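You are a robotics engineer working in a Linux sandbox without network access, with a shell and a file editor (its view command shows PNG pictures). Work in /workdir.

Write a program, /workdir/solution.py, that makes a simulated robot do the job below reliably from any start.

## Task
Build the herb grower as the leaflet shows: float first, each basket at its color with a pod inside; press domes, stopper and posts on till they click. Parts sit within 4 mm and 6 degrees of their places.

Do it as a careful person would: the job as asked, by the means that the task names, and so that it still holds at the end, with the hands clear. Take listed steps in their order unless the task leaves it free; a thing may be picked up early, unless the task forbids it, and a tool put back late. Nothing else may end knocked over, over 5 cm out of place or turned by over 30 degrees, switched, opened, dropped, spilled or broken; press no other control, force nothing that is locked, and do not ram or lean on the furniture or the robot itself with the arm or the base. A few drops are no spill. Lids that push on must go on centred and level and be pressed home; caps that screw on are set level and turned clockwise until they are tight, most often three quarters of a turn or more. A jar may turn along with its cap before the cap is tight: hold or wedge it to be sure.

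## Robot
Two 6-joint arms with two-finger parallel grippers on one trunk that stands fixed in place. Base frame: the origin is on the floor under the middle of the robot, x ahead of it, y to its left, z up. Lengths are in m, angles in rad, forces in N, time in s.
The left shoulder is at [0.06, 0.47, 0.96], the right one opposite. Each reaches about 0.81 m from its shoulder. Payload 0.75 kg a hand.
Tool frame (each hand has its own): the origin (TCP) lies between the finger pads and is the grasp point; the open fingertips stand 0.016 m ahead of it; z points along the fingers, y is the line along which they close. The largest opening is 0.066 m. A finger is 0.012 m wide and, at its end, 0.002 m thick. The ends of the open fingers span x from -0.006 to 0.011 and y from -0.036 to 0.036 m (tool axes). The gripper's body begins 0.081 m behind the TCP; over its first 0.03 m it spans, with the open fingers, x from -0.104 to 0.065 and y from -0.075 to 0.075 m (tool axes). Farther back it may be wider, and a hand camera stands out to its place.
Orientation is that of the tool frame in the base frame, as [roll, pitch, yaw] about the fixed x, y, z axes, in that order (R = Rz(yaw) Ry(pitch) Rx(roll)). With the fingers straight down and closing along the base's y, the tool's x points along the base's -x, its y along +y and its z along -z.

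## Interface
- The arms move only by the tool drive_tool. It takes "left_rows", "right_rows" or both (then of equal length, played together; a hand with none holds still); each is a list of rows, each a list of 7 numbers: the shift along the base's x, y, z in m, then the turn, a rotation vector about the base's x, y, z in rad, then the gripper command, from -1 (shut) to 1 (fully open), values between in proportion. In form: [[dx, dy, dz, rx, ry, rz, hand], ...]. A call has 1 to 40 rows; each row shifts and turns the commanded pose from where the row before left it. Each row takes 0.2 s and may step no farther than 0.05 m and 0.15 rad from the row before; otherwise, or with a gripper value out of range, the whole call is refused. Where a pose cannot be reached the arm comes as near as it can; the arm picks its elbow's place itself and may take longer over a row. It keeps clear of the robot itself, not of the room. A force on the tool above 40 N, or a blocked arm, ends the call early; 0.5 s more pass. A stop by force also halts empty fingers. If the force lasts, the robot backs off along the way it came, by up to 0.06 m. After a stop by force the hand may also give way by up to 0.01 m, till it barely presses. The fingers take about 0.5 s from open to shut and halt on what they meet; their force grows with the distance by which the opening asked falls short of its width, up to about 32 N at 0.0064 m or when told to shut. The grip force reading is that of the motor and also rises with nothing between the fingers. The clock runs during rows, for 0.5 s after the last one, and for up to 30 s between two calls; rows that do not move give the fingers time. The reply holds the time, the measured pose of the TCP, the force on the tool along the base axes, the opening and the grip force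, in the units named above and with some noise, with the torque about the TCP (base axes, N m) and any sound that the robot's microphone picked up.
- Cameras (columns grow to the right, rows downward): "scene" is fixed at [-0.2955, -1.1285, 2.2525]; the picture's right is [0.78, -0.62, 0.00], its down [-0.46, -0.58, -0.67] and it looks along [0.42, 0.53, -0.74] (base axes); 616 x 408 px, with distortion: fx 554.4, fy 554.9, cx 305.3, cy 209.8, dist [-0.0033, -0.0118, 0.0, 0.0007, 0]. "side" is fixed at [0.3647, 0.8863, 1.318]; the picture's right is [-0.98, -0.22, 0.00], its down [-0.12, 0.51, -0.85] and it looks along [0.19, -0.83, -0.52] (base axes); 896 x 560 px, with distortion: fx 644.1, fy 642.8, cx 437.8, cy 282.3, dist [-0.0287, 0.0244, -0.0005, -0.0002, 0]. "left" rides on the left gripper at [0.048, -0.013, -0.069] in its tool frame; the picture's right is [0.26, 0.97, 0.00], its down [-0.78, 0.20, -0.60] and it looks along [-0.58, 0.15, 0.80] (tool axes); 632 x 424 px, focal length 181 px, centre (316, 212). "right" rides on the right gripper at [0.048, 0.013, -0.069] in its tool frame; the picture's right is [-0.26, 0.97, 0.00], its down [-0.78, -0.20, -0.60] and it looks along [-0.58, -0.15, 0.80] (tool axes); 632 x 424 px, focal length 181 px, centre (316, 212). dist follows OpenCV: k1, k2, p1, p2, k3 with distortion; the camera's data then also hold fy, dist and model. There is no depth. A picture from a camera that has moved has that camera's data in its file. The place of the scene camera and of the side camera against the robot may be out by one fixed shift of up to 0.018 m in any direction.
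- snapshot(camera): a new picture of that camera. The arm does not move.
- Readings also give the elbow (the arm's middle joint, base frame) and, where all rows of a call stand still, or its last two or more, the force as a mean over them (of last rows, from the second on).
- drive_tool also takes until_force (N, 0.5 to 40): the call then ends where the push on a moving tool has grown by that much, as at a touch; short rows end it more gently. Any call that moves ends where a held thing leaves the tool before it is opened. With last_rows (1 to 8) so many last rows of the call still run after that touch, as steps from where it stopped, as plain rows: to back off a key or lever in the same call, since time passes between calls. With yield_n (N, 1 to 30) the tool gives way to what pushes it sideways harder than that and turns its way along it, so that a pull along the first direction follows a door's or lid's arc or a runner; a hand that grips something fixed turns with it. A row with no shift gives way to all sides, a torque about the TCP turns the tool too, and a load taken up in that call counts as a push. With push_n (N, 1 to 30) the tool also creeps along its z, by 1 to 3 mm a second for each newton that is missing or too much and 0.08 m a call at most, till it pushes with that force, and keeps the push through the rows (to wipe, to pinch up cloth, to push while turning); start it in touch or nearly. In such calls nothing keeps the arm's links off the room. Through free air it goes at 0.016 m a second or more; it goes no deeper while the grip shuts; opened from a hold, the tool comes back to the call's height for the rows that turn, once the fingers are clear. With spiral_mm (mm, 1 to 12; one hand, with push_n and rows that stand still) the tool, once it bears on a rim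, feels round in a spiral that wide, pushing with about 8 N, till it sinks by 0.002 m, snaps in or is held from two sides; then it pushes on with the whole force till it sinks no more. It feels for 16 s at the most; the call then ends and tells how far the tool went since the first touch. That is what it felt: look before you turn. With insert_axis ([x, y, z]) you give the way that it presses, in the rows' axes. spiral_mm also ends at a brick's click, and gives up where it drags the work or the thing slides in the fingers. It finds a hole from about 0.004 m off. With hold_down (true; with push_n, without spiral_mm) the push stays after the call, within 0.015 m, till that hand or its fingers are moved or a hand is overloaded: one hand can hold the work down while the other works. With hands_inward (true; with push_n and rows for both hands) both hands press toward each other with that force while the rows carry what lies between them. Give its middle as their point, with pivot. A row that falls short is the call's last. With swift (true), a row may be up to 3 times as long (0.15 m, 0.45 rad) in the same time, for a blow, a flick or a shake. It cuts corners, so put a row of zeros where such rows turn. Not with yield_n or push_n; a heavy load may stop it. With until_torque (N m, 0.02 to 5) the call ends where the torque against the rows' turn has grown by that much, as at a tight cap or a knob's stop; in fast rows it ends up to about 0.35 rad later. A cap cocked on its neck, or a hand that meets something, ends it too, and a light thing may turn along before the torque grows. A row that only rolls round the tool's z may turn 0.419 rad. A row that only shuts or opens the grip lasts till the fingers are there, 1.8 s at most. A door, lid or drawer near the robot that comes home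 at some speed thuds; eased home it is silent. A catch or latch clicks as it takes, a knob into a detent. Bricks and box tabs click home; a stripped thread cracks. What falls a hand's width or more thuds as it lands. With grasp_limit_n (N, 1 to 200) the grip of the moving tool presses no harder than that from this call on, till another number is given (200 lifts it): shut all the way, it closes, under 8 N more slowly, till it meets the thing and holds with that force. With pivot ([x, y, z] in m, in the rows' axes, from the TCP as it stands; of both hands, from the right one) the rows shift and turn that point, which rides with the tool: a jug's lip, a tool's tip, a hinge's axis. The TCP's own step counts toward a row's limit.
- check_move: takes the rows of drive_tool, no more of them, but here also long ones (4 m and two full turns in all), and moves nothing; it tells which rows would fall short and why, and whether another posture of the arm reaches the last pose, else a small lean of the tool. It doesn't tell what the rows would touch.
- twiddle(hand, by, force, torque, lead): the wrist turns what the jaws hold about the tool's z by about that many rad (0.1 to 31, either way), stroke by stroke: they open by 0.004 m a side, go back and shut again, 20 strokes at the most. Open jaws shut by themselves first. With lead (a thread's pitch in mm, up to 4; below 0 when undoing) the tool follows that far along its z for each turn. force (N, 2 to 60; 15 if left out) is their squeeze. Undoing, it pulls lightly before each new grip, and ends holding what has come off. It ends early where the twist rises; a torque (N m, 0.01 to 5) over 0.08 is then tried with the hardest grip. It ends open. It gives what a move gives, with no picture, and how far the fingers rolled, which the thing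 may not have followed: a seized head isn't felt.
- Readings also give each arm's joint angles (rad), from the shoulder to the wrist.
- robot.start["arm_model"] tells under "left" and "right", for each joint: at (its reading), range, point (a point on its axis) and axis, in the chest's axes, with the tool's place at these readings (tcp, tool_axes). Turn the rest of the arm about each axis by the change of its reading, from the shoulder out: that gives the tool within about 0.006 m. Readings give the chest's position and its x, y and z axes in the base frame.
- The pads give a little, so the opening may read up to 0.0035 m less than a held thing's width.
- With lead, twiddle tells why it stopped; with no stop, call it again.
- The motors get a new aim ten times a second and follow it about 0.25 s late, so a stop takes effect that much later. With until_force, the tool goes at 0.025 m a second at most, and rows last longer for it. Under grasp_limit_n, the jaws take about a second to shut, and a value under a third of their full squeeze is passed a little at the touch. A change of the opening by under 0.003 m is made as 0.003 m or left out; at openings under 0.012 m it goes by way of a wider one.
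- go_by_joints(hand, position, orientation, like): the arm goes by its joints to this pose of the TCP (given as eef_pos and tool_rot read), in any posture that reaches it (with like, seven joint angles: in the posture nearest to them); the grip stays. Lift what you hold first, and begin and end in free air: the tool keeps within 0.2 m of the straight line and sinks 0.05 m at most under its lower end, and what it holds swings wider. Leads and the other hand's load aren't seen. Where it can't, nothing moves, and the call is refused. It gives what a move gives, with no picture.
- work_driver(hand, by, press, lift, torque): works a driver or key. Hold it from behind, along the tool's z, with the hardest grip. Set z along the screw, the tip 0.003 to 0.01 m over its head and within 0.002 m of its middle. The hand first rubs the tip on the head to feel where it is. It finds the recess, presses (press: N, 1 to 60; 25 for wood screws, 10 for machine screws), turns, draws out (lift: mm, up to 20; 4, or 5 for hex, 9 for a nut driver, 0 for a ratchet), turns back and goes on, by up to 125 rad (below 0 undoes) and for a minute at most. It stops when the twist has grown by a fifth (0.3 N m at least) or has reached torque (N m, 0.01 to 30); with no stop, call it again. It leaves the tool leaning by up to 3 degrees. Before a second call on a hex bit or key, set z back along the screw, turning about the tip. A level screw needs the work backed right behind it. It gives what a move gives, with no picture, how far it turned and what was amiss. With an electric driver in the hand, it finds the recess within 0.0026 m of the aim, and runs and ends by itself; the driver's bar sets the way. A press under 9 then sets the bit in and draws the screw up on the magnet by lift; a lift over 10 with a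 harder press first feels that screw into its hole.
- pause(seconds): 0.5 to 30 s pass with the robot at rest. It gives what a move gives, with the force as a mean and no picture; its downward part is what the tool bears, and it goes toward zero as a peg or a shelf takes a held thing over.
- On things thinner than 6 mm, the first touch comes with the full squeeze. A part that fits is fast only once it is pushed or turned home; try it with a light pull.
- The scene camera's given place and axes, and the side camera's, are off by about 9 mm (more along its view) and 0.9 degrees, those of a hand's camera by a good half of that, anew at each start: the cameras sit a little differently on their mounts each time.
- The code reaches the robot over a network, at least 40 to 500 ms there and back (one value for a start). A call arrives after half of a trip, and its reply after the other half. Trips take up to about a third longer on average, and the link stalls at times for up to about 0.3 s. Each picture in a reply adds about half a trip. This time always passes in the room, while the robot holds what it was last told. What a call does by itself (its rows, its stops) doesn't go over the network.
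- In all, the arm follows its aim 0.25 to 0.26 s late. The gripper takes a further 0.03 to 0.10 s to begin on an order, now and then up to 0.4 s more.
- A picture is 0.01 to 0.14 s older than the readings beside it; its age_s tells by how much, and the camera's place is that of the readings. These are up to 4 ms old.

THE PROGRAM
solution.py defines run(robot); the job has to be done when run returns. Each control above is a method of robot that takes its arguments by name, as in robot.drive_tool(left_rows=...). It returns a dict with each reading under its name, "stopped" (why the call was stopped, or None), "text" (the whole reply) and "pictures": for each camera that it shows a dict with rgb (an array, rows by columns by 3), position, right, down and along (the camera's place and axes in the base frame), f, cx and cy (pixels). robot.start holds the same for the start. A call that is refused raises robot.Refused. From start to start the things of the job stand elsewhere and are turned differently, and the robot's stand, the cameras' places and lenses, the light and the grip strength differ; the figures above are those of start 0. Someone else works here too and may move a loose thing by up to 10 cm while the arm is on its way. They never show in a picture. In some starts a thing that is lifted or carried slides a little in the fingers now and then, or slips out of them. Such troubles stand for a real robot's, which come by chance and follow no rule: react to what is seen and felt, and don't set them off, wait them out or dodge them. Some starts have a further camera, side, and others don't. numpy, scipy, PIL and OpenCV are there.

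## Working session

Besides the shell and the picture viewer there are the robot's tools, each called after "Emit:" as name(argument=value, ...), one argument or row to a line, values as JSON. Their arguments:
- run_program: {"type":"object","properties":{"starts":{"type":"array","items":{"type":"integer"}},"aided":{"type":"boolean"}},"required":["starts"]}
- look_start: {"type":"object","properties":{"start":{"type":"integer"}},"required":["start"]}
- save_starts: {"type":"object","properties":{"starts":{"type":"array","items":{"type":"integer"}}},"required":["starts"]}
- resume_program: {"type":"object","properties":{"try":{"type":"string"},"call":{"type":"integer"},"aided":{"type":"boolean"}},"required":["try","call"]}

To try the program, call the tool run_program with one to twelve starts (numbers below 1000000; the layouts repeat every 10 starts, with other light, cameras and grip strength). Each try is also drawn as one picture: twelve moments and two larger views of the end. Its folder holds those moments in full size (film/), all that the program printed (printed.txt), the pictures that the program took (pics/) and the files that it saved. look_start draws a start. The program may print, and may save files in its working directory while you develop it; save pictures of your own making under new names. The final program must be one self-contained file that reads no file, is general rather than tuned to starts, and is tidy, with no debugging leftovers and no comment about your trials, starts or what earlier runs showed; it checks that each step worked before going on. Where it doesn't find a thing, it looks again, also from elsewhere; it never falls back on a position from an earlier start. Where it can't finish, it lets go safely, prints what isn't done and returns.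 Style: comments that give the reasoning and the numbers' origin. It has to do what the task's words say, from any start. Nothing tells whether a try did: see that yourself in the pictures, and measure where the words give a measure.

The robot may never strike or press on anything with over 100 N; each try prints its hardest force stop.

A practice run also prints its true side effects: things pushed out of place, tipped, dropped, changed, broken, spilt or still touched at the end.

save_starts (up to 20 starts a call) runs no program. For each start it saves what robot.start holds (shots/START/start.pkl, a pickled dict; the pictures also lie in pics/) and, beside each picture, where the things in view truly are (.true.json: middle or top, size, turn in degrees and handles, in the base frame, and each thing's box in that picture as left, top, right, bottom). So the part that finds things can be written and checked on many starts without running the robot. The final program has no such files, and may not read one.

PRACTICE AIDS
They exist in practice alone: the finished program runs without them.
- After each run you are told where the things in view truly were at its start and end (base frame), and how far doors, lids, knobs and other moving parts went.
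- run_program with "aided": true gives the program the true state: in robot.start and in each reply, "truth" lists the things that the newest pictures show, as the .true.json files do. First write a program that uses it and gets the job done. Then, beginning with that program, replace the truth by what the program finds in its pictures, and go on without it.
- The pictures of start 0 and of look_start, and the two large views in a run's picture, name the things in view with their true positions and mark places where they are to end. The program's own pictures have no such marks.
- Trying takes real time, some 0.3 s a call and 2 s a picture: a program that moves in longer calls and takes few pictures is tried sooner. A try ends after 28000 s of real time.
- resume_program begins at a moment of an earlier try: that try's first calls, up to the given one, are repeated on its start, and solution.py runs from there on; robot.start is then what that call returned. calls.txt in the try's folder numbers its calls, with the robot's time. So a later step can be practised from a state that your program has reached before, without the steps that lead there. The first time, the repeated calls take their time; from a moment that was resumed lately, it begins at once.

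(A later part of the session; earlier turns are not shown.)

```bash
cd /workdir && cat dev/nv.py src/dev_log.py; for s in 30 31 32 33 34 35 36 37 38 39; do echo "--- $s"; grep -E "TROUBLE" runs/009_start$s/out.txt | cut -c1-150; done
```

```text
# note viewer / replay: N=Run('008_start39'); N.view(k) = View of picture k; N.show([note numbers])
import sys,os,pickle,time
sys.path.insert(0,'/workdir/dev'); sys.path.insert(0,'/workdir')
import util; from util import sheet
from core import load,FakeRobot
exec(load('a_head','b_arm','c_shape','c_parts','c_view','d_calib','e_fit','e_find','f_room','g_plan','h_eyes','i_hands'))
np.set_printoptions(precision=1,suppress=True,linewidth=200)
def say(*a): print(*[round(float(x),2) if isinstance(x,(float,np.floating)) else x for x in a])
def note(*a): pass
SHP={'trough':TROUGH,'deck':DECK,'lamp bar':LAMP,'float':FLOAT,'stopper':STOPPER,'pod':POD,'dome':DOME,'post':POST,'small tray':SMALL_TRAY,'large tray':LARGE_TRAY,'leaflet':LEAFLET}
PT={'trough':['white'],'deck':['bamboo'],'lamp bar':['white'],'float':['cork','orange'],'stopper':['blue'],'pod':['peat'],'dome':['clear'],'post':[],'small tray':['grey','clear'],'large tray':['grey','clear','bamboo'],'leaflet':['white']}
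TN={'stoneware trough':'trough','level float':'float','planting deck':'deck','peat pod':'pod','humidity dome':'dome'}
def mk(n,T): return Thing(n,SHP.get(n,BASKET),PT.get(n,[n.split()[0]]),T)
def draw(v,things,others=(),k=3,box=None):
    im=cv2.resize(v.rgb,None,fx=k,fy=k,interpolation=cv2.INTER_CUBIC); im=(255*(im/255.)**.8).astype(np.uint8)
    cs,_=cv2.findContours(cv2.resize(v.clear,None,fx=k,fy=k,interpolation=0),cv2.RETR_LIST,1); cv2.drawContours(im,cs,-1,(255,0,255),1)
    for t in things:
        p,n=v.edges(t,[*things,*others])
        if len(p)==0: continue
        uv=v.project(p)[0]; off,sure,sc=v.steps_near(p,n,1)
        for a,o,s in zip(uv,off,sure): cv2.circle(im,tuple(np.int32((a+.5)*k*8-4)),10,(0,255,0) if abs(o)<1 and s>.5 else (255,255,0) if s>.5 else (0,200,255),-1,cv2.LINE_AA,3)
    if box is not None:
        t=things[0] if box is True or isinstance(box,(int,float)) else box; m=8 if box is True or not isinstance(box,(int,float)) else box
        uv=v.project(carry(t.pose,t.shape.skin))[0]; lo=np.clip(uv.min(0)-m,0,[600,400]).astype(int)*k; hi=np.clip(uv.max(0)+m,20,[632,424]).astype(int)*k; im=im[lo[1]:hi[1],lo[0]:hi[0]]
    return im
def tiles(ims,n,size=320,labels=None,name='/workdir/v/a.png'):
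    sheet([cv2.resize(i,None,fx=size/max(i.shape[:2]),fy=size/max(i.shape[:2]),interpolation=cv2.INTER_AREA) if i.size else np.zeros((9,9,3),np.uint8) for i in ims],n,labels=labels,name=name)
class Run:
    def __init__(s,d):
        s.d=d if '/' in d else '/workdir/runs/'+d; s.L=util.calls(s.d); s.P=util.pics(s.d,load=False); s.R=FakeRobot(s.L[0][2]); s.arms={h:Arm(s.R,h) for h in('left','right')}; s.N=[]; s.V={}
        if os.path.exists(s.d+'/notes.pkl'):
            f=open(s.d+'/notes.pkl','rb')
            while True:
                try: s.N.append(pickle.load(f))
                except Exception: break
        for h,a in s.arms.items(): a.camera_shifts=[]
        for n in s.N:
            c=[k for k in range(max(0,n['pic']-25),min(n['pic']+1,len(s.P)))]
            n['k']=min(c,key=lambda k:np.abs(np.delete(s.P[k]['read'][s.P[k]['cam']+'_joint angles'],2)-n['read']).max()-1e-4*k); a=s.arms[s.P[n['k']]['cam']]; a.errors=n['errors']; a.white=n['white']
    def view(s,k):
        if k not in s.V:
            p=dict(s.P[k]); p['rgb']=cv2.imread(p['file'])[...,::-1].copy(); a=s.arms[p['cam']]; a.take_reading(p['read']); s.R.snapshot=lambda camera:{'pictures':{camera:p},'text':''}
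            s.V[k]=v=a.look(); v.k=k; v.t=p['read']['time_s']
        return s.V[k]
    def find(s,tag='',name='',t0=0,t1=1e9): return [n for n in s.N if tag in n['tag'] and t0<=n['t']<=t1 and (not name or any(name in x for x,_ in n['things'][:1]))]
    def scene(s,n):
        v=s.view(n['k']); T=[mk(*x) for x in n['things']]; O=[mk(*x) for x in n['room'] if not any(x[0]==y[0] and norm(x[1][:3,3]-y[1][:3,3])<.004 for y in n['things'])]; return v,T,O
    def pic(s,n,box=None):
        v,T,O=s.scene(n); return draw(v,T,O,box=box)
    def truth(s,k,name):
        return [t for t in s.P[k]['truth'] or [] if name.split()[0] in t['name']]
def show(items,n=4,size=380,box=None):
    tiles([r.pic(x,box) for r,x in items],n,size,[f"{r.d[-2:]} t{x['t']:.0f} k{x['k']} {x['tag']}" for r,x in items])
def tname(n): return {'trough':'stoneware trough','float':'level float','deck':'planting deck','pod':'peat pod','dome':'humidity dome'}.get(n,n.replace(' basket',' seed basket'))
def nearest_truth(L,t):
    c=[x for x in L or [] if x['name']==tname(t.name)]
    return min(c,key=lambda x:norm(t.middle-x['centre'])) if c else None
def tcentre(t): return t.middle-(.003+.001)*t.pose[:3,2]*(t.shape is DECK)-.001*t.pose[:3,2]*(t.shape in(TROUGH,LAMP))*0
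def gauge(r,arm):
    """rigid map from my frame to the true one, from all close looks of this arm"""
    A=[];B=[]
    for n in r.N:
        if n['tag'] in('inspect','hover','set down','stock') and (r.P[n['k']]['cam']==arm or n['tag']=='stock'):
            for x in (n['things'] if n['tag']!='stock' else n['room']):
                t=mk(*x); tr=nearest_truth(r.P[n['k']]['truth'] if n['tag']!='stock' else r.L[0][2]['truth'],t)
                if tr and tr['tilt']<3 and norm(t.middle-tr['centre'])<.02 and (n['tag']!='stock' or (t.middle[1]>-.05)==(arm=='left')): A.append(tcentre(t)); B.append(tr['centre'])
    A,B=np.array(A),np.array(B); m=A.mean(0); J=np.concatenate([np.tile(np.eye(3),(len(A),1,1)),np.cross(np.eye(3)[None],(A-m)[:,None]).transpose(0,2,1)],2).reshape(-1,6)
    x=np.linalg.solve(J.T@J+np.diag([0,0,0,.05,.05,.003]),J.T@(B-A).ravel()); return nudged(pose(m),x)@pose(-m),np.std((B-A).ravel()-J@x)


import pickle as _pickle, time as _time
np.set_printoptions(precision=1,suppress=True,linewidth=220)
_D={}
def say(*a):
    if 'out' not in _D: _D['out']=open('out.txt','w')
    print(f"{_D.get('t',0):.0f}",*[round(float(x),2) if isinstance(x,(float,np.floating)) else x for x in a],file=_D['out'],flush=True)
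def note(tag,view,things,room):
    if 'notes' not in _D: _D['notes']=open('notes.pkl','wb')
    say(f'  [{_D["pics"]}]',tag)
    _pickle.dump(dict(tag=tag,pic=_D['pics'],t=_D['t'],errors=view.arm.errors,white=view.arm.white,read=view.read,things=[(t.name,t.pose) for t in things],room=[(t.name,t.pose) for t in room.things],table=room.table),_D['notes']); _D['notes'].flush()
class Log:
    def __init__(s,robot):
        s.r=robot; s.start=robot.start; s.Refused=robot.Refused; s.f=open('log.pkl','wb'); s.n=0; s.put('start',{},robot.start); _D['pics']=-1
    def put(s,name,kw,r):
        r=dict(r); r['pictures']={c:{k:v for k,v in p.items() if k!='rgb'} for c,p in r.get('pictures',{}).items()}; r['wall']=_time.time(); r['cpu']=_time.process_time()
        _pickle.dump((name,kw,r),s.f); s.f.flush(); _D['t']=r.get('time_s',_D.get('t',0))
        if name=='snapshot': _D['pics']+=1
        extra=[l for l in r.get('text','').split('\n') if name not in('start','snapshot') and l and not l.startswith(('time_s','left_','right_','chest','left joints allow','right joints allow','stops so far'))]
        if extra: say('   !',s.n,' | '.join(extra)[:300])
    def __getattr__(s,name):
        def f(**kw):
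            r=getattr(s.r,name)(**kw); s.n+=1; s.put(name,kw,r); return r
        return f
--- 30
332 TROUBLE the trough is not where it was
402 TROUBLE the trough is not where it was
472 TROUBLE the trough is not where it was
540 TROUBLE the trough is not where it was
610 TROUBLE the trough is not where it was
767 TROUBLE the fingers did not close well on the purple basket
794 TROUBLE the fingers did not close well on the purple basket
1758 TROUBLE no arm can take the pod to its place
1761 TROUBLE no arm can take the pod to its place
1763 TROUBLE no arm can take the pod to its place
1765 TROUBLE no arm can take the pod to its place
1767 TROUBLE no arm can take the pod to its place
1769 TROUBLE no arm can take the pod to its place
--- 31
272 TROUBLE the trough is not where it was
449 TROUBLE the fingers did not close well on the purple basket
624 TROUBLE the fingers did not close well on the green basket
963 TROUBLE no hand can get at the pod
963 TROUBLE no hand can get at the pod
963 TROUBLE no hand can get at the pod
963 TROUBLE no hand can get at the pod
963 TROUBLE no hand can get at the pod
963 TROUBLE no hand can get at the pod
--- 32
203 TROUBLE the trough is not where it was
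216 TROUBLE the trough is not where it was
535 TROUBLE the trough is not where it was
666 TROUBLE the deck is nowhere to be seen
802 TROUBLE the deck is nowhere to be seen
943 TROUBLE the deck is nowhere to be seen
1085 TROUBLE the deck is nowhere to be seen
1221 TROUBLE the deck is nowhere to be seen
--- 33
387 TROUBLE the trough is not where it was
468 TROUBLE the trough is not where it was
548 TROUBLE the trough is not where it was
1348 TROUBLE no hand can get at the pod
1348 TROUBLE no hand can get at the pod
1348 TROUBLE no hand can get at the pod
1348 TROUBLE no hand can get at the pod
1348 TROUBLE no hand can get at the pod
1348 TROUBLE no hand can get at the pod
--- 34
--- 35
1101 TROUBLE the fingers did not close well on the pod
2097 TROUBLE the trough is not where it was
2207 TROUBLE the trough is not where it was
2271 TROUBLE the trough is not where it was
2413 TROUBLE the trough is not where it was
2560 TROUBLE the trough is not where it was
2634 TROUBLE the trough is not where it was
--- 36
177 TROUBLE the fingers did not close well on the float
291 TROUBLE the trough is not where it was
368 TROUBLE the trough is not where it was
445 TROUBLE the trough is not where it was
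517 TROUBLE the trough is not where it was
593 TROUBLE the trough is not where it was
670 TROUBLE the trough is not where it was
--- 37
363 TROUBLE the trough is not where it was
756 TROUBLE the fingers did not close well on the green basket
781 TROUBLE the fingers did not close well on the green basket
808 TROUBLE the fingers did not close well on the green basket
834 TROUBLE the fingers did not close well on the green basket
861 TROUBLE the fingers did not close well on the green basket
1952 TROUBLE the fingers did not close well on the dome
2373 TROUBLE the post does not click
2398 TROUBLE the fingers did not close well on the post
2514 TROUBLE the post is nowhere to be seen
2637 TROUBLE the post is nowhere to be seen
2763 TROUBLE the post is nowhere to be seen
2797 TROUBLE the fingers did not close well on the post
--- 38
605 TROUBLE the fingers did not close well on the green basket
1101 TROUBLE the pod is not where it was
1128 TROUBLE the fingers did not close well on the pod
1677 TROUBLE the dome does not click
1787 TROUBLE the dome is nowhere to be seen
1906 TROUBLE the dome is nowhere to be seen
2025 TROUBLE the dome is nowhere to be seen
2063 TROUBLE the dome does not click
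2746 TROUBLE the lamp bar is nowhere to be seen
2866 TROUBLE the lamp bar is nowhere to be seen
2984 TROUBLE the lamp bar is nowhere to be seen
3105 TROUBLE the lamp bar is nowhere to be seen
3226 TROUBLE the lamp bar is nowhere to be seen
3346 TROUBLE the lamp bar is nowhere to be seen
--- 39
222 TROUBLE the trough is not where it was
245 TROUBLE the trough is not where it was
268 TROUBLE the trough is not where it was
290 TROUBLE the trough is not where it was
314 TROUBLE the trough is not where it was
336 TROUBLE the trough is not where it was
```

```bash
cd /workdir && cat src/a_head.py src/b_arm.py src/c_parts.py
```

```text
"""Builds the herb grower: float, deck, baskets, pods, domes, stopper, posts and lamp bar.

Lengths are in metres and angles in radians; a pose is a 4 x 4 matrix in the base frame.
"""
import functools
import itertools
import re

import cv2
import numpy as np
from scipy.sparse import coo_matrix
from scipy.sparse.csgraph import connected_components
from scipy.spatial import ConvexHull
from scipy.spatial.transform import Rotation

MM = 1e-3
DEG = np.pi / 180
UP = np.array([0.0, 0.0, 1.0])


class Trouble(Exception):
    """A step that did not work; the caller looks again and tries once more."""


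# ---------------------------------------------------------------- geometry

def turn(axis, angle):
    """Rotation matrices about axis 0, 1 or 2, for an angle or an array of angles."""
    angle = np.asarray(angle, float)
    i, j = (axis + 1) % 3, (axis + 2) % 3
    R = np.zeros(angle.shape + (3, 3))
    R[..., axis, axis] = 1
    R[..., i, i] = R[..., j, j] = np.cos(angle)
    R[..., j, i] = np.sin(angle)
    R[..., i, j] = -R[..., j, i]
    return R


def pose(position=(0, 0, 0), R=np.eye(3)):
    position, R = np.asarray(position, float), np.asarray(R, float)
    T = np.zeros(np.broadcast_shapes(position.shape[:-1], R.shape[:-2]) + (4, 4))
    T[..., :3, :3], T[..., :3, 3], T[..., 3, 3] = R, position, 1
    return T


def inverse(T):
    R = np.swapaxes(T[..., :3, :3], -1, -2)
    return pose(-(R @ T[..., :3, 3:])[..., 0], R)


def carry(T, points):
    """Points of a frame (n x 3) in the axes that its pose, or each of its poses, is given in."""
    return np.asarray(points, float) @ np.swapaxes(T[..., :3, :3], -1, -2) + T[..., None, :3, 3]


def place(T, point):
    return T[..., :3, :3] @ np.asarray(point, float) + T[..., :3, 3]


def shifted(T, shift):
    return pose(T[..., :3, 3] + shift, T[..., :3, :3])


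def spin(vector):
    return Rotation.from_rotvec(vector).as_matrix()


def spin_of(R):
    return Rotation.from_matrix(R).as_rotvec()


def nudged(T, step):
    """The pose shifted by step[:3] and turned about its own origin by step[3:]."""
    return pose(T[..., :3, 3] + step[..., :3], spin(step[..., 3:]) @ T[..., :3, :3])


def gap(A, B):
    """The step that takes pose A to pose B."""
    R = B[..., :3, :3] @ np.swapaxes(A[..., :3, :3], -1, -2)
    return np.concatenate([B[..., :3, 3] - A[..., :3, 3], spin_of(R)], -1)


def norm(v):
    return np.linalg.norm(v, axis=-1)


def unit(v):
    return v / np.maximum(norm(v), 1e-12)[..., None]


def heading_of(T):
    return np.arctan2(T[1, 0], T[0, 0])


def lean_of(T):
    """Angle between a frame's z and the vertical."""
    return np.arccos(np.clip(T[2, 2], -1, 1))


def tool_axes(heading, tilt):
    """Fingers down, closing level, with the camera looking toward the heading. A positive tilt
    swings the fingers forward, which lowers the camera and lengthens the reach."""
    return turn(2, heading) @ turn(1, np.pi - np.asarray(tilt))




# ---------------------------------------------------------------- the arms

# Link lengths as in robot.start["arm_model"]: upper arm (with its sideways kink), forearm, hand.
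UPPER_ARM = np.array([0.0595, 0.0, 0.300])
FOREARM, HAND = 0.300, 0.1997
# The model's joint ranges less a margin. The elbow stays bent and the wrist kinked, because a
# straight one turns a millimetre of command into a large swing of the joints.
JOINT_RANGE = np.array([[-2.0, 2.0], [-1.7, 1.222], [0.50, 2.9], [-1.5, 1.5], [0.22, 2.12], [-2.97, 2.97]])
# The joints are position servos with dry friction. Their stiffness is in N m/rad; the rest is from
# moving them to and fro in free air: the lead (rad) by which a command must run ahead before a joint
# follows, and how that lead and the joint's sag grow with each N m of the arm's own weight.
STIFFNESS = np.array([43.0, 200.0, 230.0, 10.4, 37.0, 10.4])
LEAD = np.array([2.6, 4.3, 7.7, 2.2, 2.8, 3.0]) * 1e-3
LEAD_PER_TORQUE = np.array([0, 1.25, 0, 0, 0, 0]) * 1e-3
SAG_PER_TORQUE = np.array([0, 2.6, 2.0, 7.0, 5.0, 0]) * 1e-3
FULL_OPENING = 0.066


class Arm:
    """One arm. All poses and joint angles that pass in and out of this class are the true ones,
    that is the readings corrected by the calibration."""

    def __init__(self, robot, name):
        self.robot, self.name = robot, name
        self.side = s = 1 if name == "left" else -1
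        self.stated_shoulder = np.add(robot.start["arm_model"][name]["point"][1], robot.start["chest position"])
        self.stated_mount = pose([0.04775, -0.01266 * s, -0.06938], Rotation.from_matrix(np.transpose(
            [[0.2561 * s, 0.9666, 0], [-0.7761, 0.2056 * s, -0.5962], [-0.5763, 0.1528 * s, 0.8028]])).as_matrix())
        # What the calibration finds, and how large it may be by the robot's description: six joint
        # offsets, the shift and turn of the camera on the hand, the shift of the shoulder.
        self.errors = np.zeros(15)
        self.doubt = np.diag([0.015] * 3 + [0.04, 0.03, 0.07] + [7 * MM] * 3 + [0.5 * DEG] * 3 + [2.5 * MM] * 3)
        self.camera_shifts = []
        self.white = None                       # what its camera makes of white
        self.grip = 1.0
        # The thing in the hand; its pose in the tool frame, by the latest picture and as it was
        # taken; the move that took it.
        self.held, self.hold, self.first_hold, self.took = None, None, None, None
        self.clicks = 0                         # how many have been heard
        self.take_reading(robot.start)
        self.lose_command()

    # -- kinematics

    @property
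    def shoulder(self):
        return self.stated_shoulder + self.errors[12:]

    def links(self, q):
        """Tool pose, and a point on and the direction of each joint's axis."""
        q = np.asarray(q, float)
        s = -self.side              # the left arm is the right one's mirror image
        waist = turn(2, s * q[..., 0])
        upper = waist @ turn(1, q[..., 1])
        fore = upper @ turn(1, q[..., 2])
        rolled = fore @ turn(2, s * q[..., 3])
        hand = rolled @ turn(1, q[..., 4]) @ turn(2, s * q[..., 5])
        elbow = self.shoulder + upper @ UPPER_ARM
        wrist = elbow + FOREARM * fore[..., 2]
        shoulder = np.broadcast_to(self.shoulder, wrist.shape)
        points = np.stack([shoulder, shoulder, elbow, wrist, wrist, wrist], -2)
        axes = np.stack([s * waist[..., 2], waist[..., 1], waist[..., 1],
                         s * fore[..., 2], rolled[..., 1], s * hand[..., 2]], -2)
        return pose(wrist + HAND * hand[..., 2], hand), points, axes

    def fk(self, q):
        return self.links(q)[0]

    def ik(self, T):
        """Joint angles for tool poses, elbow up; beyond reach the elbow comes out straight."""
        s = -self.side
        wrist = T[..., :3, 3] - HAND * T[..., :3, 2] - self.shoulder
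        upper, kink = norm(UPPER_ARM), np.arctan2(UPPER_ARM[0], UPPER_ARM[2])
        bend = np.arccos(np.clip(((wrist ** 2).sum(-1) - upper ** 2 - FOREARM ** 2) / (2 * upper * FOREARM), -1, 1))
        azimuth = np.arctan2(wrist[..., 1], wrist[..., 0])
        lift = (np.arctan2(norm(wrist[..., :2]), wrist[..., 2])
                - np.arctan2(FOREARM * np.sin(bend), upper + FOREARM * np.cos(bend)))
        M = np.swapaxes(turn(2, azimuth) @ turn(1, lift + bend), -1, -2) @ T[..., :3, :3]
        return np.stack([s * azimuth, lift - kink, bend + kink, s * np.arctan2(M[..., 1, 2], M[..., 0, 2]),
                         np.arccos(np.clip(M[..., 2, 2], -1, 1)), s * np.arctan2(M[..., 2, 1], -M[..., 2, 0])], -1)

    def slack(self, q):
        """How far joint angles stay inside their ranges; below 0 they are out of reach."""
        read = q - self.errors[:6]
        return np.minimum(read - JOINT_RANGE[:, 0], JOINT_RANGE[:, 1] - read).min(-1)

    def camera_at(self, read, errors):
        """The hand camera's pose at these joint readings if the arm had these errors."""
        T = self.fk(read + errors[..., :6]) @ nudged(self.stated_mount, errors[..., 6:12])
        return shifted(T, errors[..., 12:] - self.errors[12:])

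    def give(self, q, force, at=(0, 0, 0)):
        """How far the joints yield to a force on a point of the tool frame."""
        T, points, axes = self.links(q)
        return (np.cross(place(T, at)[..., None, :] - points, force) * axes).sum(-1) / STIFFNESS

    def rest(self, q):
        """How far beyond its command each joint comes to rest, and by how much more or less through friction."""
        T, points, axes = self.links(q)
        elbow, wrist = points[..., 2, :], points[..., 3, :]
        torque = 0
        for joint, middle, weight in ((1, (self.shoulder + elbow) / 2, 7.8), (2, (elbow + wrist) / 2, 7.8),
                                      (5, place(T, [0, 0, -0.11]), 8.8)):
            moment = (np.cross(middle[..., None, :] - points, -weight * UP) * axes).sum(-1)
            torque = torque + moment * (np.arange(6) <= joint)
        load = self.give(q, -self.held.shape.weight * UP) if self.held else 0
        return SAG_PER_TORQUE * torque + load, LEAD + LEAD_PER_TORQUE * np.abs(torque)

    # -- readings

    def take_reading(self, reply):
        self.reply = reply
        # The position reading is finer than the joints', the joints' turn finer than the angles'.
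        joints = np.delete(reply[self.name + "_joint angles"], 2)
        self.read = self.ik(pose(reply[self.name + "_eef_pos"] + self.errors[12:], self.fk(joints)[:3, :3]))
        self.opening = reply[self.name + "_grip_width"]
        if self.held:
            self.held.pose = self.tool @ self.hold

    @property
    def q(self):
        return self.read + self.errors[:6]

    @property
    def tool(self):
        return self.fk(self.q)

    @property
    def tcp(self):
        return self.tool[:3, 3]

    def listen(self, reply):
        self.clicks += bool(re.search("heard:.*(snap|click)", reply["text"]))
        return reply

    def look(self):
        self.picture = picture = self.listen(self.robot.snapshot(camera=self.name))["pictures"][self.name]
        axes = Rotation.from_matrix(np.transpose([picture["right"], picture["down"], picture["along"]])).as_matrix()
        stated = pose(picture["position"], axes) @ inverse(self.stated_mount)
        # The camera's stated place is the freshest reading there is, but for a fixed shift.
        self.camera_shifts.append(stated[:3, 3] - self.reply[self.name + "_eef_pos"])
        return View(self, picture, self.ik(shifted(stated, self.errors[12:] - np.median(self.camera_shifts, 0))))

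    def imagine(self, T):
        """The view from another tool pose, to tell what it would show; its pixels mean nothing."""
        return View(self, self.picture, self.ik(T) - self.errors[:6])

    # -- commands

    def lose_command(self):
        """Rows count from the robot's last command, which it does not tell. At first and after a
        stop it is only known to be near the tool; the next moves show where."""
        self.command = self.read - self.rest(self.read)[0]
        self.command_variance = 20.0            # in units of one move's own scatter, squared
        self.drag = np.zeros(6)                 # which way each joint was last pulled, -1 to 1

    def send(self, commands, grip=None, **options):
        """Plays joint commands, one a row, with a new grip from the second row on. Returns the text
        of what ended the call early, if anything."""
        poses = [self.fk(self.command)]
        for T in self.fk(commands):
            last = poses[-1]
            step = gap(last, T)
            pieces = int(max(norm(step[:3]) / 0.048, norm(step[3:]) / 0.145)) + 1
            poses += [nudged(last, step * k / pieces) for k in range(1, pieces + 1)]
        poses = np.array(poses)
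        rows = np.c_[gap(poses[:-1], poses[1:]).round(7), np.full(len(poses) - 1, self.grip)]
        if grip is not None:
            rows[1:, 6] = self.grip = grip
        self.command = commands[-1]
        for part in np.array_split(rows, (len(rows) + 39) // 40):
            reply = self.listen(self.robot.drive_tool(**{self.name + "_rows": part.tolist()}, **options))
            self.take_reading(reply)
            if reply["stopped"] or "out of reach" in reply["text"]:
                self.lose_command()
                return reply["stopped"] or "out of reach"
        return None

    def paced(self, start, path, pace):
        """A path cut into rows of pace metres, easing in and out."""
        path = np.vstack([start, path])
        steps = gap(self.fk(path[:-1]), self.fk(path[1:]))
        length = np.r_[0, np.cumsum(np.maximum(norm(steps[:, :3]), 0.33 * norm(steps[:, 3:])) + 1e-9)]
        marks = [0.0]
        while marks[-1] < length[-1]:
            done = marks[-1]
            marks.append(done + min(pace, 5 * MM + 1.2 * done, 2 * MM + 0.55 * (length[-1] - done)))
        return np.transpose([np.interp(marks[1:], length, angles) for angles in path.T])

    def follow(self, *paths, pace=0.03, free=True, push=0):
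        """Runs along paths of joint angles, each joint's command leading by its friction. In free air
        the place where the arm comes to rest corrects the idea of where the command lies. push adds
        to the commands, to press."""
        rows = self.q[None]
        for path in paths:
            rows = np.vstack([rows, self.paced(rows[-1], path, pace)])
        rows = rows - self.errors[:6]
        # A joint turns round only for more than 1 mrad, which is about the noise of its reading.
        drags, turning = [], rows[0]
        for row in rows[1:]:
            moved = (np.abs(row - turning) > 1e-3) | ((row - turning) * self.drag > 0) & (np.abs(self.drag) == 1)
            self.drag = np.where(moved, np.sign(row - turning), self.drag)
            turning = np.where(moved, row, turning)
            drags.append(self.drag)
        sag, lead = self.rest(rows[1:])
        commands = rows[1:] - sag + lead * np.array(drags) + push
        start = self.read
        stop = self.send(np.vstack([commands, commands[-1]]))
        if free and not stop:
            # Only a joint that did move tells where its command is; one that stuck only bounds it.
            miss = self.read - rows[-1]
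            slid = ((self.read - start) * self.drag > 1.5e-3) | (miss * self.drag < 0)
            beyond = miss - np.clip(miss, lead[-1] * (self.drag - 1), lead[-1] * (self.drag + 1))
            gain = self.command_variance / (self.command_variance + 1)
            self.command = self.command + gain * np.where(slid, miss, beyond)
            self.command_variance = gain + 0.04
        return stop

    def line(self, target, start=None):
        """Joint angles along the straight way to a tool pose."""
        start = self.tool if start is None else start
        step = gap(start, target)
        count = int(max(norm(step[:3]) / 0.005, norm(step[3:]) / 0.03)) + 1
        return self.ik(nudged(start, step * np.linspace(0, 1, count + 1)[1:, None]))

    def swing(self, q, start=None):
        """Joint angles along the way that turns each joint evenly."""
        start = self.q if start is None else start
        return np.linspace(start, q, int(np.abs(q - start).max() / 0.025) + 2)[1:]

    def settle(self, target, within=1.0 * MM, tries=3):
        """Corrects the last millimetres to a pose in free air. Each move scatters by 0.7 mm."""
        for _ in range(tries):
            miss = gap(self.tool, target)
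            if norm(miss[:2]) < within and abs(miss[2]) < 2 * within and norm(miss[3:]) < 12 * within:
                break
            self.follow(self.line(target), pace=0.008)

    def press(self, over, force, at):
        """Bears down with a force, at a point of the tool frame, keeping over a pose. The joints'
        commands run ahead by just what that force bends them, so that nothing pushes sideways."""
        target = shifted(over, (self.tcp[2] - over[2, 3] - 1.5 * MM) * UP)
        return self.follow(self.line(target), pace=1 * MM, free=False, push=self.give(self.q, -force * UP, at))

    def ease(self, grip=None, **options):
        """Takes the joints' commands back to where friction alone holds the arm still."""
        self.drag = np.zeros(6)
        return self.send(np.tile(self.read - self.rest(self.read)[0], (4, 1)), grip, **options)

    def set_opening(self, width):
        self.ease(float(np.clip(2 * width / FULL_OPENING - 1, -1, 1)))

    def shut(self, force):
        self.ease(-1.0, grasp_limit_n=force)


# The kit and its two trays, as measured in close pictures. Weights are in N. Most feet have a
# 2 mm chamfer, so the lowest edge that shows lies that much above the support.
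EAR_X, EAR_TOP, RIM, FLOOR, PLATE = 141, 40, 66, 6, 8
FLANGE, COLLAR, POST_PIN, POST_SHOULDER, PLUG = 43, 46, 18, 158, 8.5
STEM_HOLE, FILL_HOLE = (103, 22), (103, -22)
BASKET_HOLES = [(x, 8) for x in (-100, -48, 4, 56)]
LABELS = [(x, -34) for x, _ in BASKET_HOLES]
RACK_HOLES = [(x, -92) for x in (-114, -38, 38, 114)]
SOCKETS = [(-50, -105), (50, -105)]
TROUGH = Shape(Slab(2, RIM, rounded(260, 110, 11), rounded(249, 99, 6)),
               Turned(ring(35.5, 30, FLOOR, 40), *STEM_HOLE),
               *[Turned(ring(26, 10, 2, EAR_TOP), x) for x in (-EAR_X, EAR_X)],
               hidden=[Slab(0, FLOOR, rounded(256, 106, 9))],
               grasps=[pinch([x, y, RIM - 10], heading + flip, tilt, 10, 5.5, 24)
                       for x, y, heading in [(x, y, 0) for x in range(-100, 101, 25) for y in (-52.2, 52.2)]
                       + [(x, y, 90) for x in (-127.2, 127.2) for y in (-27, 27)]
                       for flip in (0, 180) for tilt in range(-40, 41, 10)])
# The deck is wider than the hand, so a finger goes into each of two neighbouring holes.
DECK = Shape(Slab(2, PLATE, rounded(260, 110, 11), circle(10.5, *STEM_HOLE), circle(23, *FILL_HOLE),
                  *[circle(34, *hole) for hole in BASKET_HOLES]),
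             marks=[lines_at(rounded(45.5, 25.5, 0.1, *label), PLATE) for label in LABELS], weight=1.2, rests=[(0, 20)],
             grasps=[pinch([x + 26, y, 4], heading, tilt, 11, 18.5, 19, ((x + 26) / 80) ** 2)
                     for x, y in BASKET_HOLES[:3] for heading in (-90, 90) for tilt in range(-40, 41, 10)])
LAMP = Shape(Slab(2, 14, rounded(310, 40, 11), circle(9.6, -EAR_X), circle(9.6, EAR_X)), weight=1.2, rests=[(0, 20)],
             grasps=[pinch([x, 0, 7], heading, tilt, 10, 40, 16, (x / 60) ** 2)
                     for x in range(-60, 61, 20) for heading in (0, 180) for tilt in range(-40, 41, 10)])
BASKET = Shape(Turned([(0, 0), (11.1, 0.7), (15.6, FLANGE), (21.4, FLANGE), (21.4, COLLAR), (17.4, COLLAR), (17.4, 58),
                       (14.2, 58), (13.3, FLANGE), (9, 3), (0, 3)]), rests=[(0, 8), (76, 2), (180, 2)],
               grasps=round_grasps(COLLAR + 1.5, 34.8, (FLANGE + 1.5, 42.8), (12, 26)), squeeze=12)
POD = Shape(Turned([(0, 0), (6.5, 0), (8.4, 2), (12.4, 46.5), (0, 47)]), marks=[lines_at(circle(6), 47.5)],
            rests=[(0, 6), (85, 4), (180, 4)], grasps=round_grasps(35, 24.5, (38, 24.5), (14, 20)), squeeze=6)
DOME = Shape(Turned([(0, 0), (20.1, 0)] + [(20.2 * np.cos(a), 13 + 20.2 * np.sin(a)) for a in np.arange(0, 90, 10) * DEG]
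                    + [(0, 33.2)]), marks=[lines_at(circle(35.2), 0)], clear=True, rests=[(0, 6), (180, 4)],
             grasps=round_grasps(3, 40.2), pushes=pushes_on(32), squeeze=12)
FLOAT = Shape(Turned([(0, 0), (11.5, 0), (13.5, 2), (13.5, 20.5), (3.7, 22.5), (3.7, 84), (0, 84)]), rests=[(0, 6), (90, 2)],
              grasps=round_grasps(66, 7.4, (45, 7.4), (11, 27)), squeeze=15)
STOPPER = Shape(Turned([(0, 0), (9.8, 0), (11.7, 2), (11.7, PLUG), (14.7, PLUG), (14.7, 21), (0, 22)]),
                rests=[(0, 4), (90, 2), (180, 4)], grasps=round_grasps(PLUG + 2, 29.4, (14, 29.4)), pushes=pushes_on(21.5))
POST = Shape(Turned([(0, 0), (4.8, 0), (4.8, POST_PIN), (7.4, POST_PIN), (7.4, POST_SHOULDER), (4.2, POST_SHOULDER),
                     (4.2, 172.5), (2.5, 174.5), (0, 174.5)]), weight=0.5, rests=[(0, 6), (90, 2)],
             grasps=round_grasps(110, 14.8, (100, 14.8)), pushes=pushes_on(POST_SHOULDER, 8.4))
LEAFLET = Shape(Slab(-2, 0, rounded(306, 422, 0.1, 153)))       # it stands at 61 degrees
SMALL_TRAY = Shape(Slab(0, 8, rounded(330, 250, 14)),
                   Slab(50, 54, rounded(310, 52, 0.1, 0, -92), *[circle(34, *hole) for hole in RACK_HOLES]),
                   *[Turned(ring(32, 21, 8, 22), x, -22) for x, _ in RACK_HOLES],
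                   hidden=[Slab(8, 50, rounded(6, 52, 0.1, x, -92)) for x in (-152, 152)])
LARGE_TRAY = Shape(Slab(0, 8, rounded(330, 250, 14)), *[Turned(ring(23, 11, 8, 25.5), *socket) for socket in SOCKETS],
                   hidden=[Slab(8, 20, rounded(8, 180, 0.1, x, 20)) for x in (-107, 107)])
```

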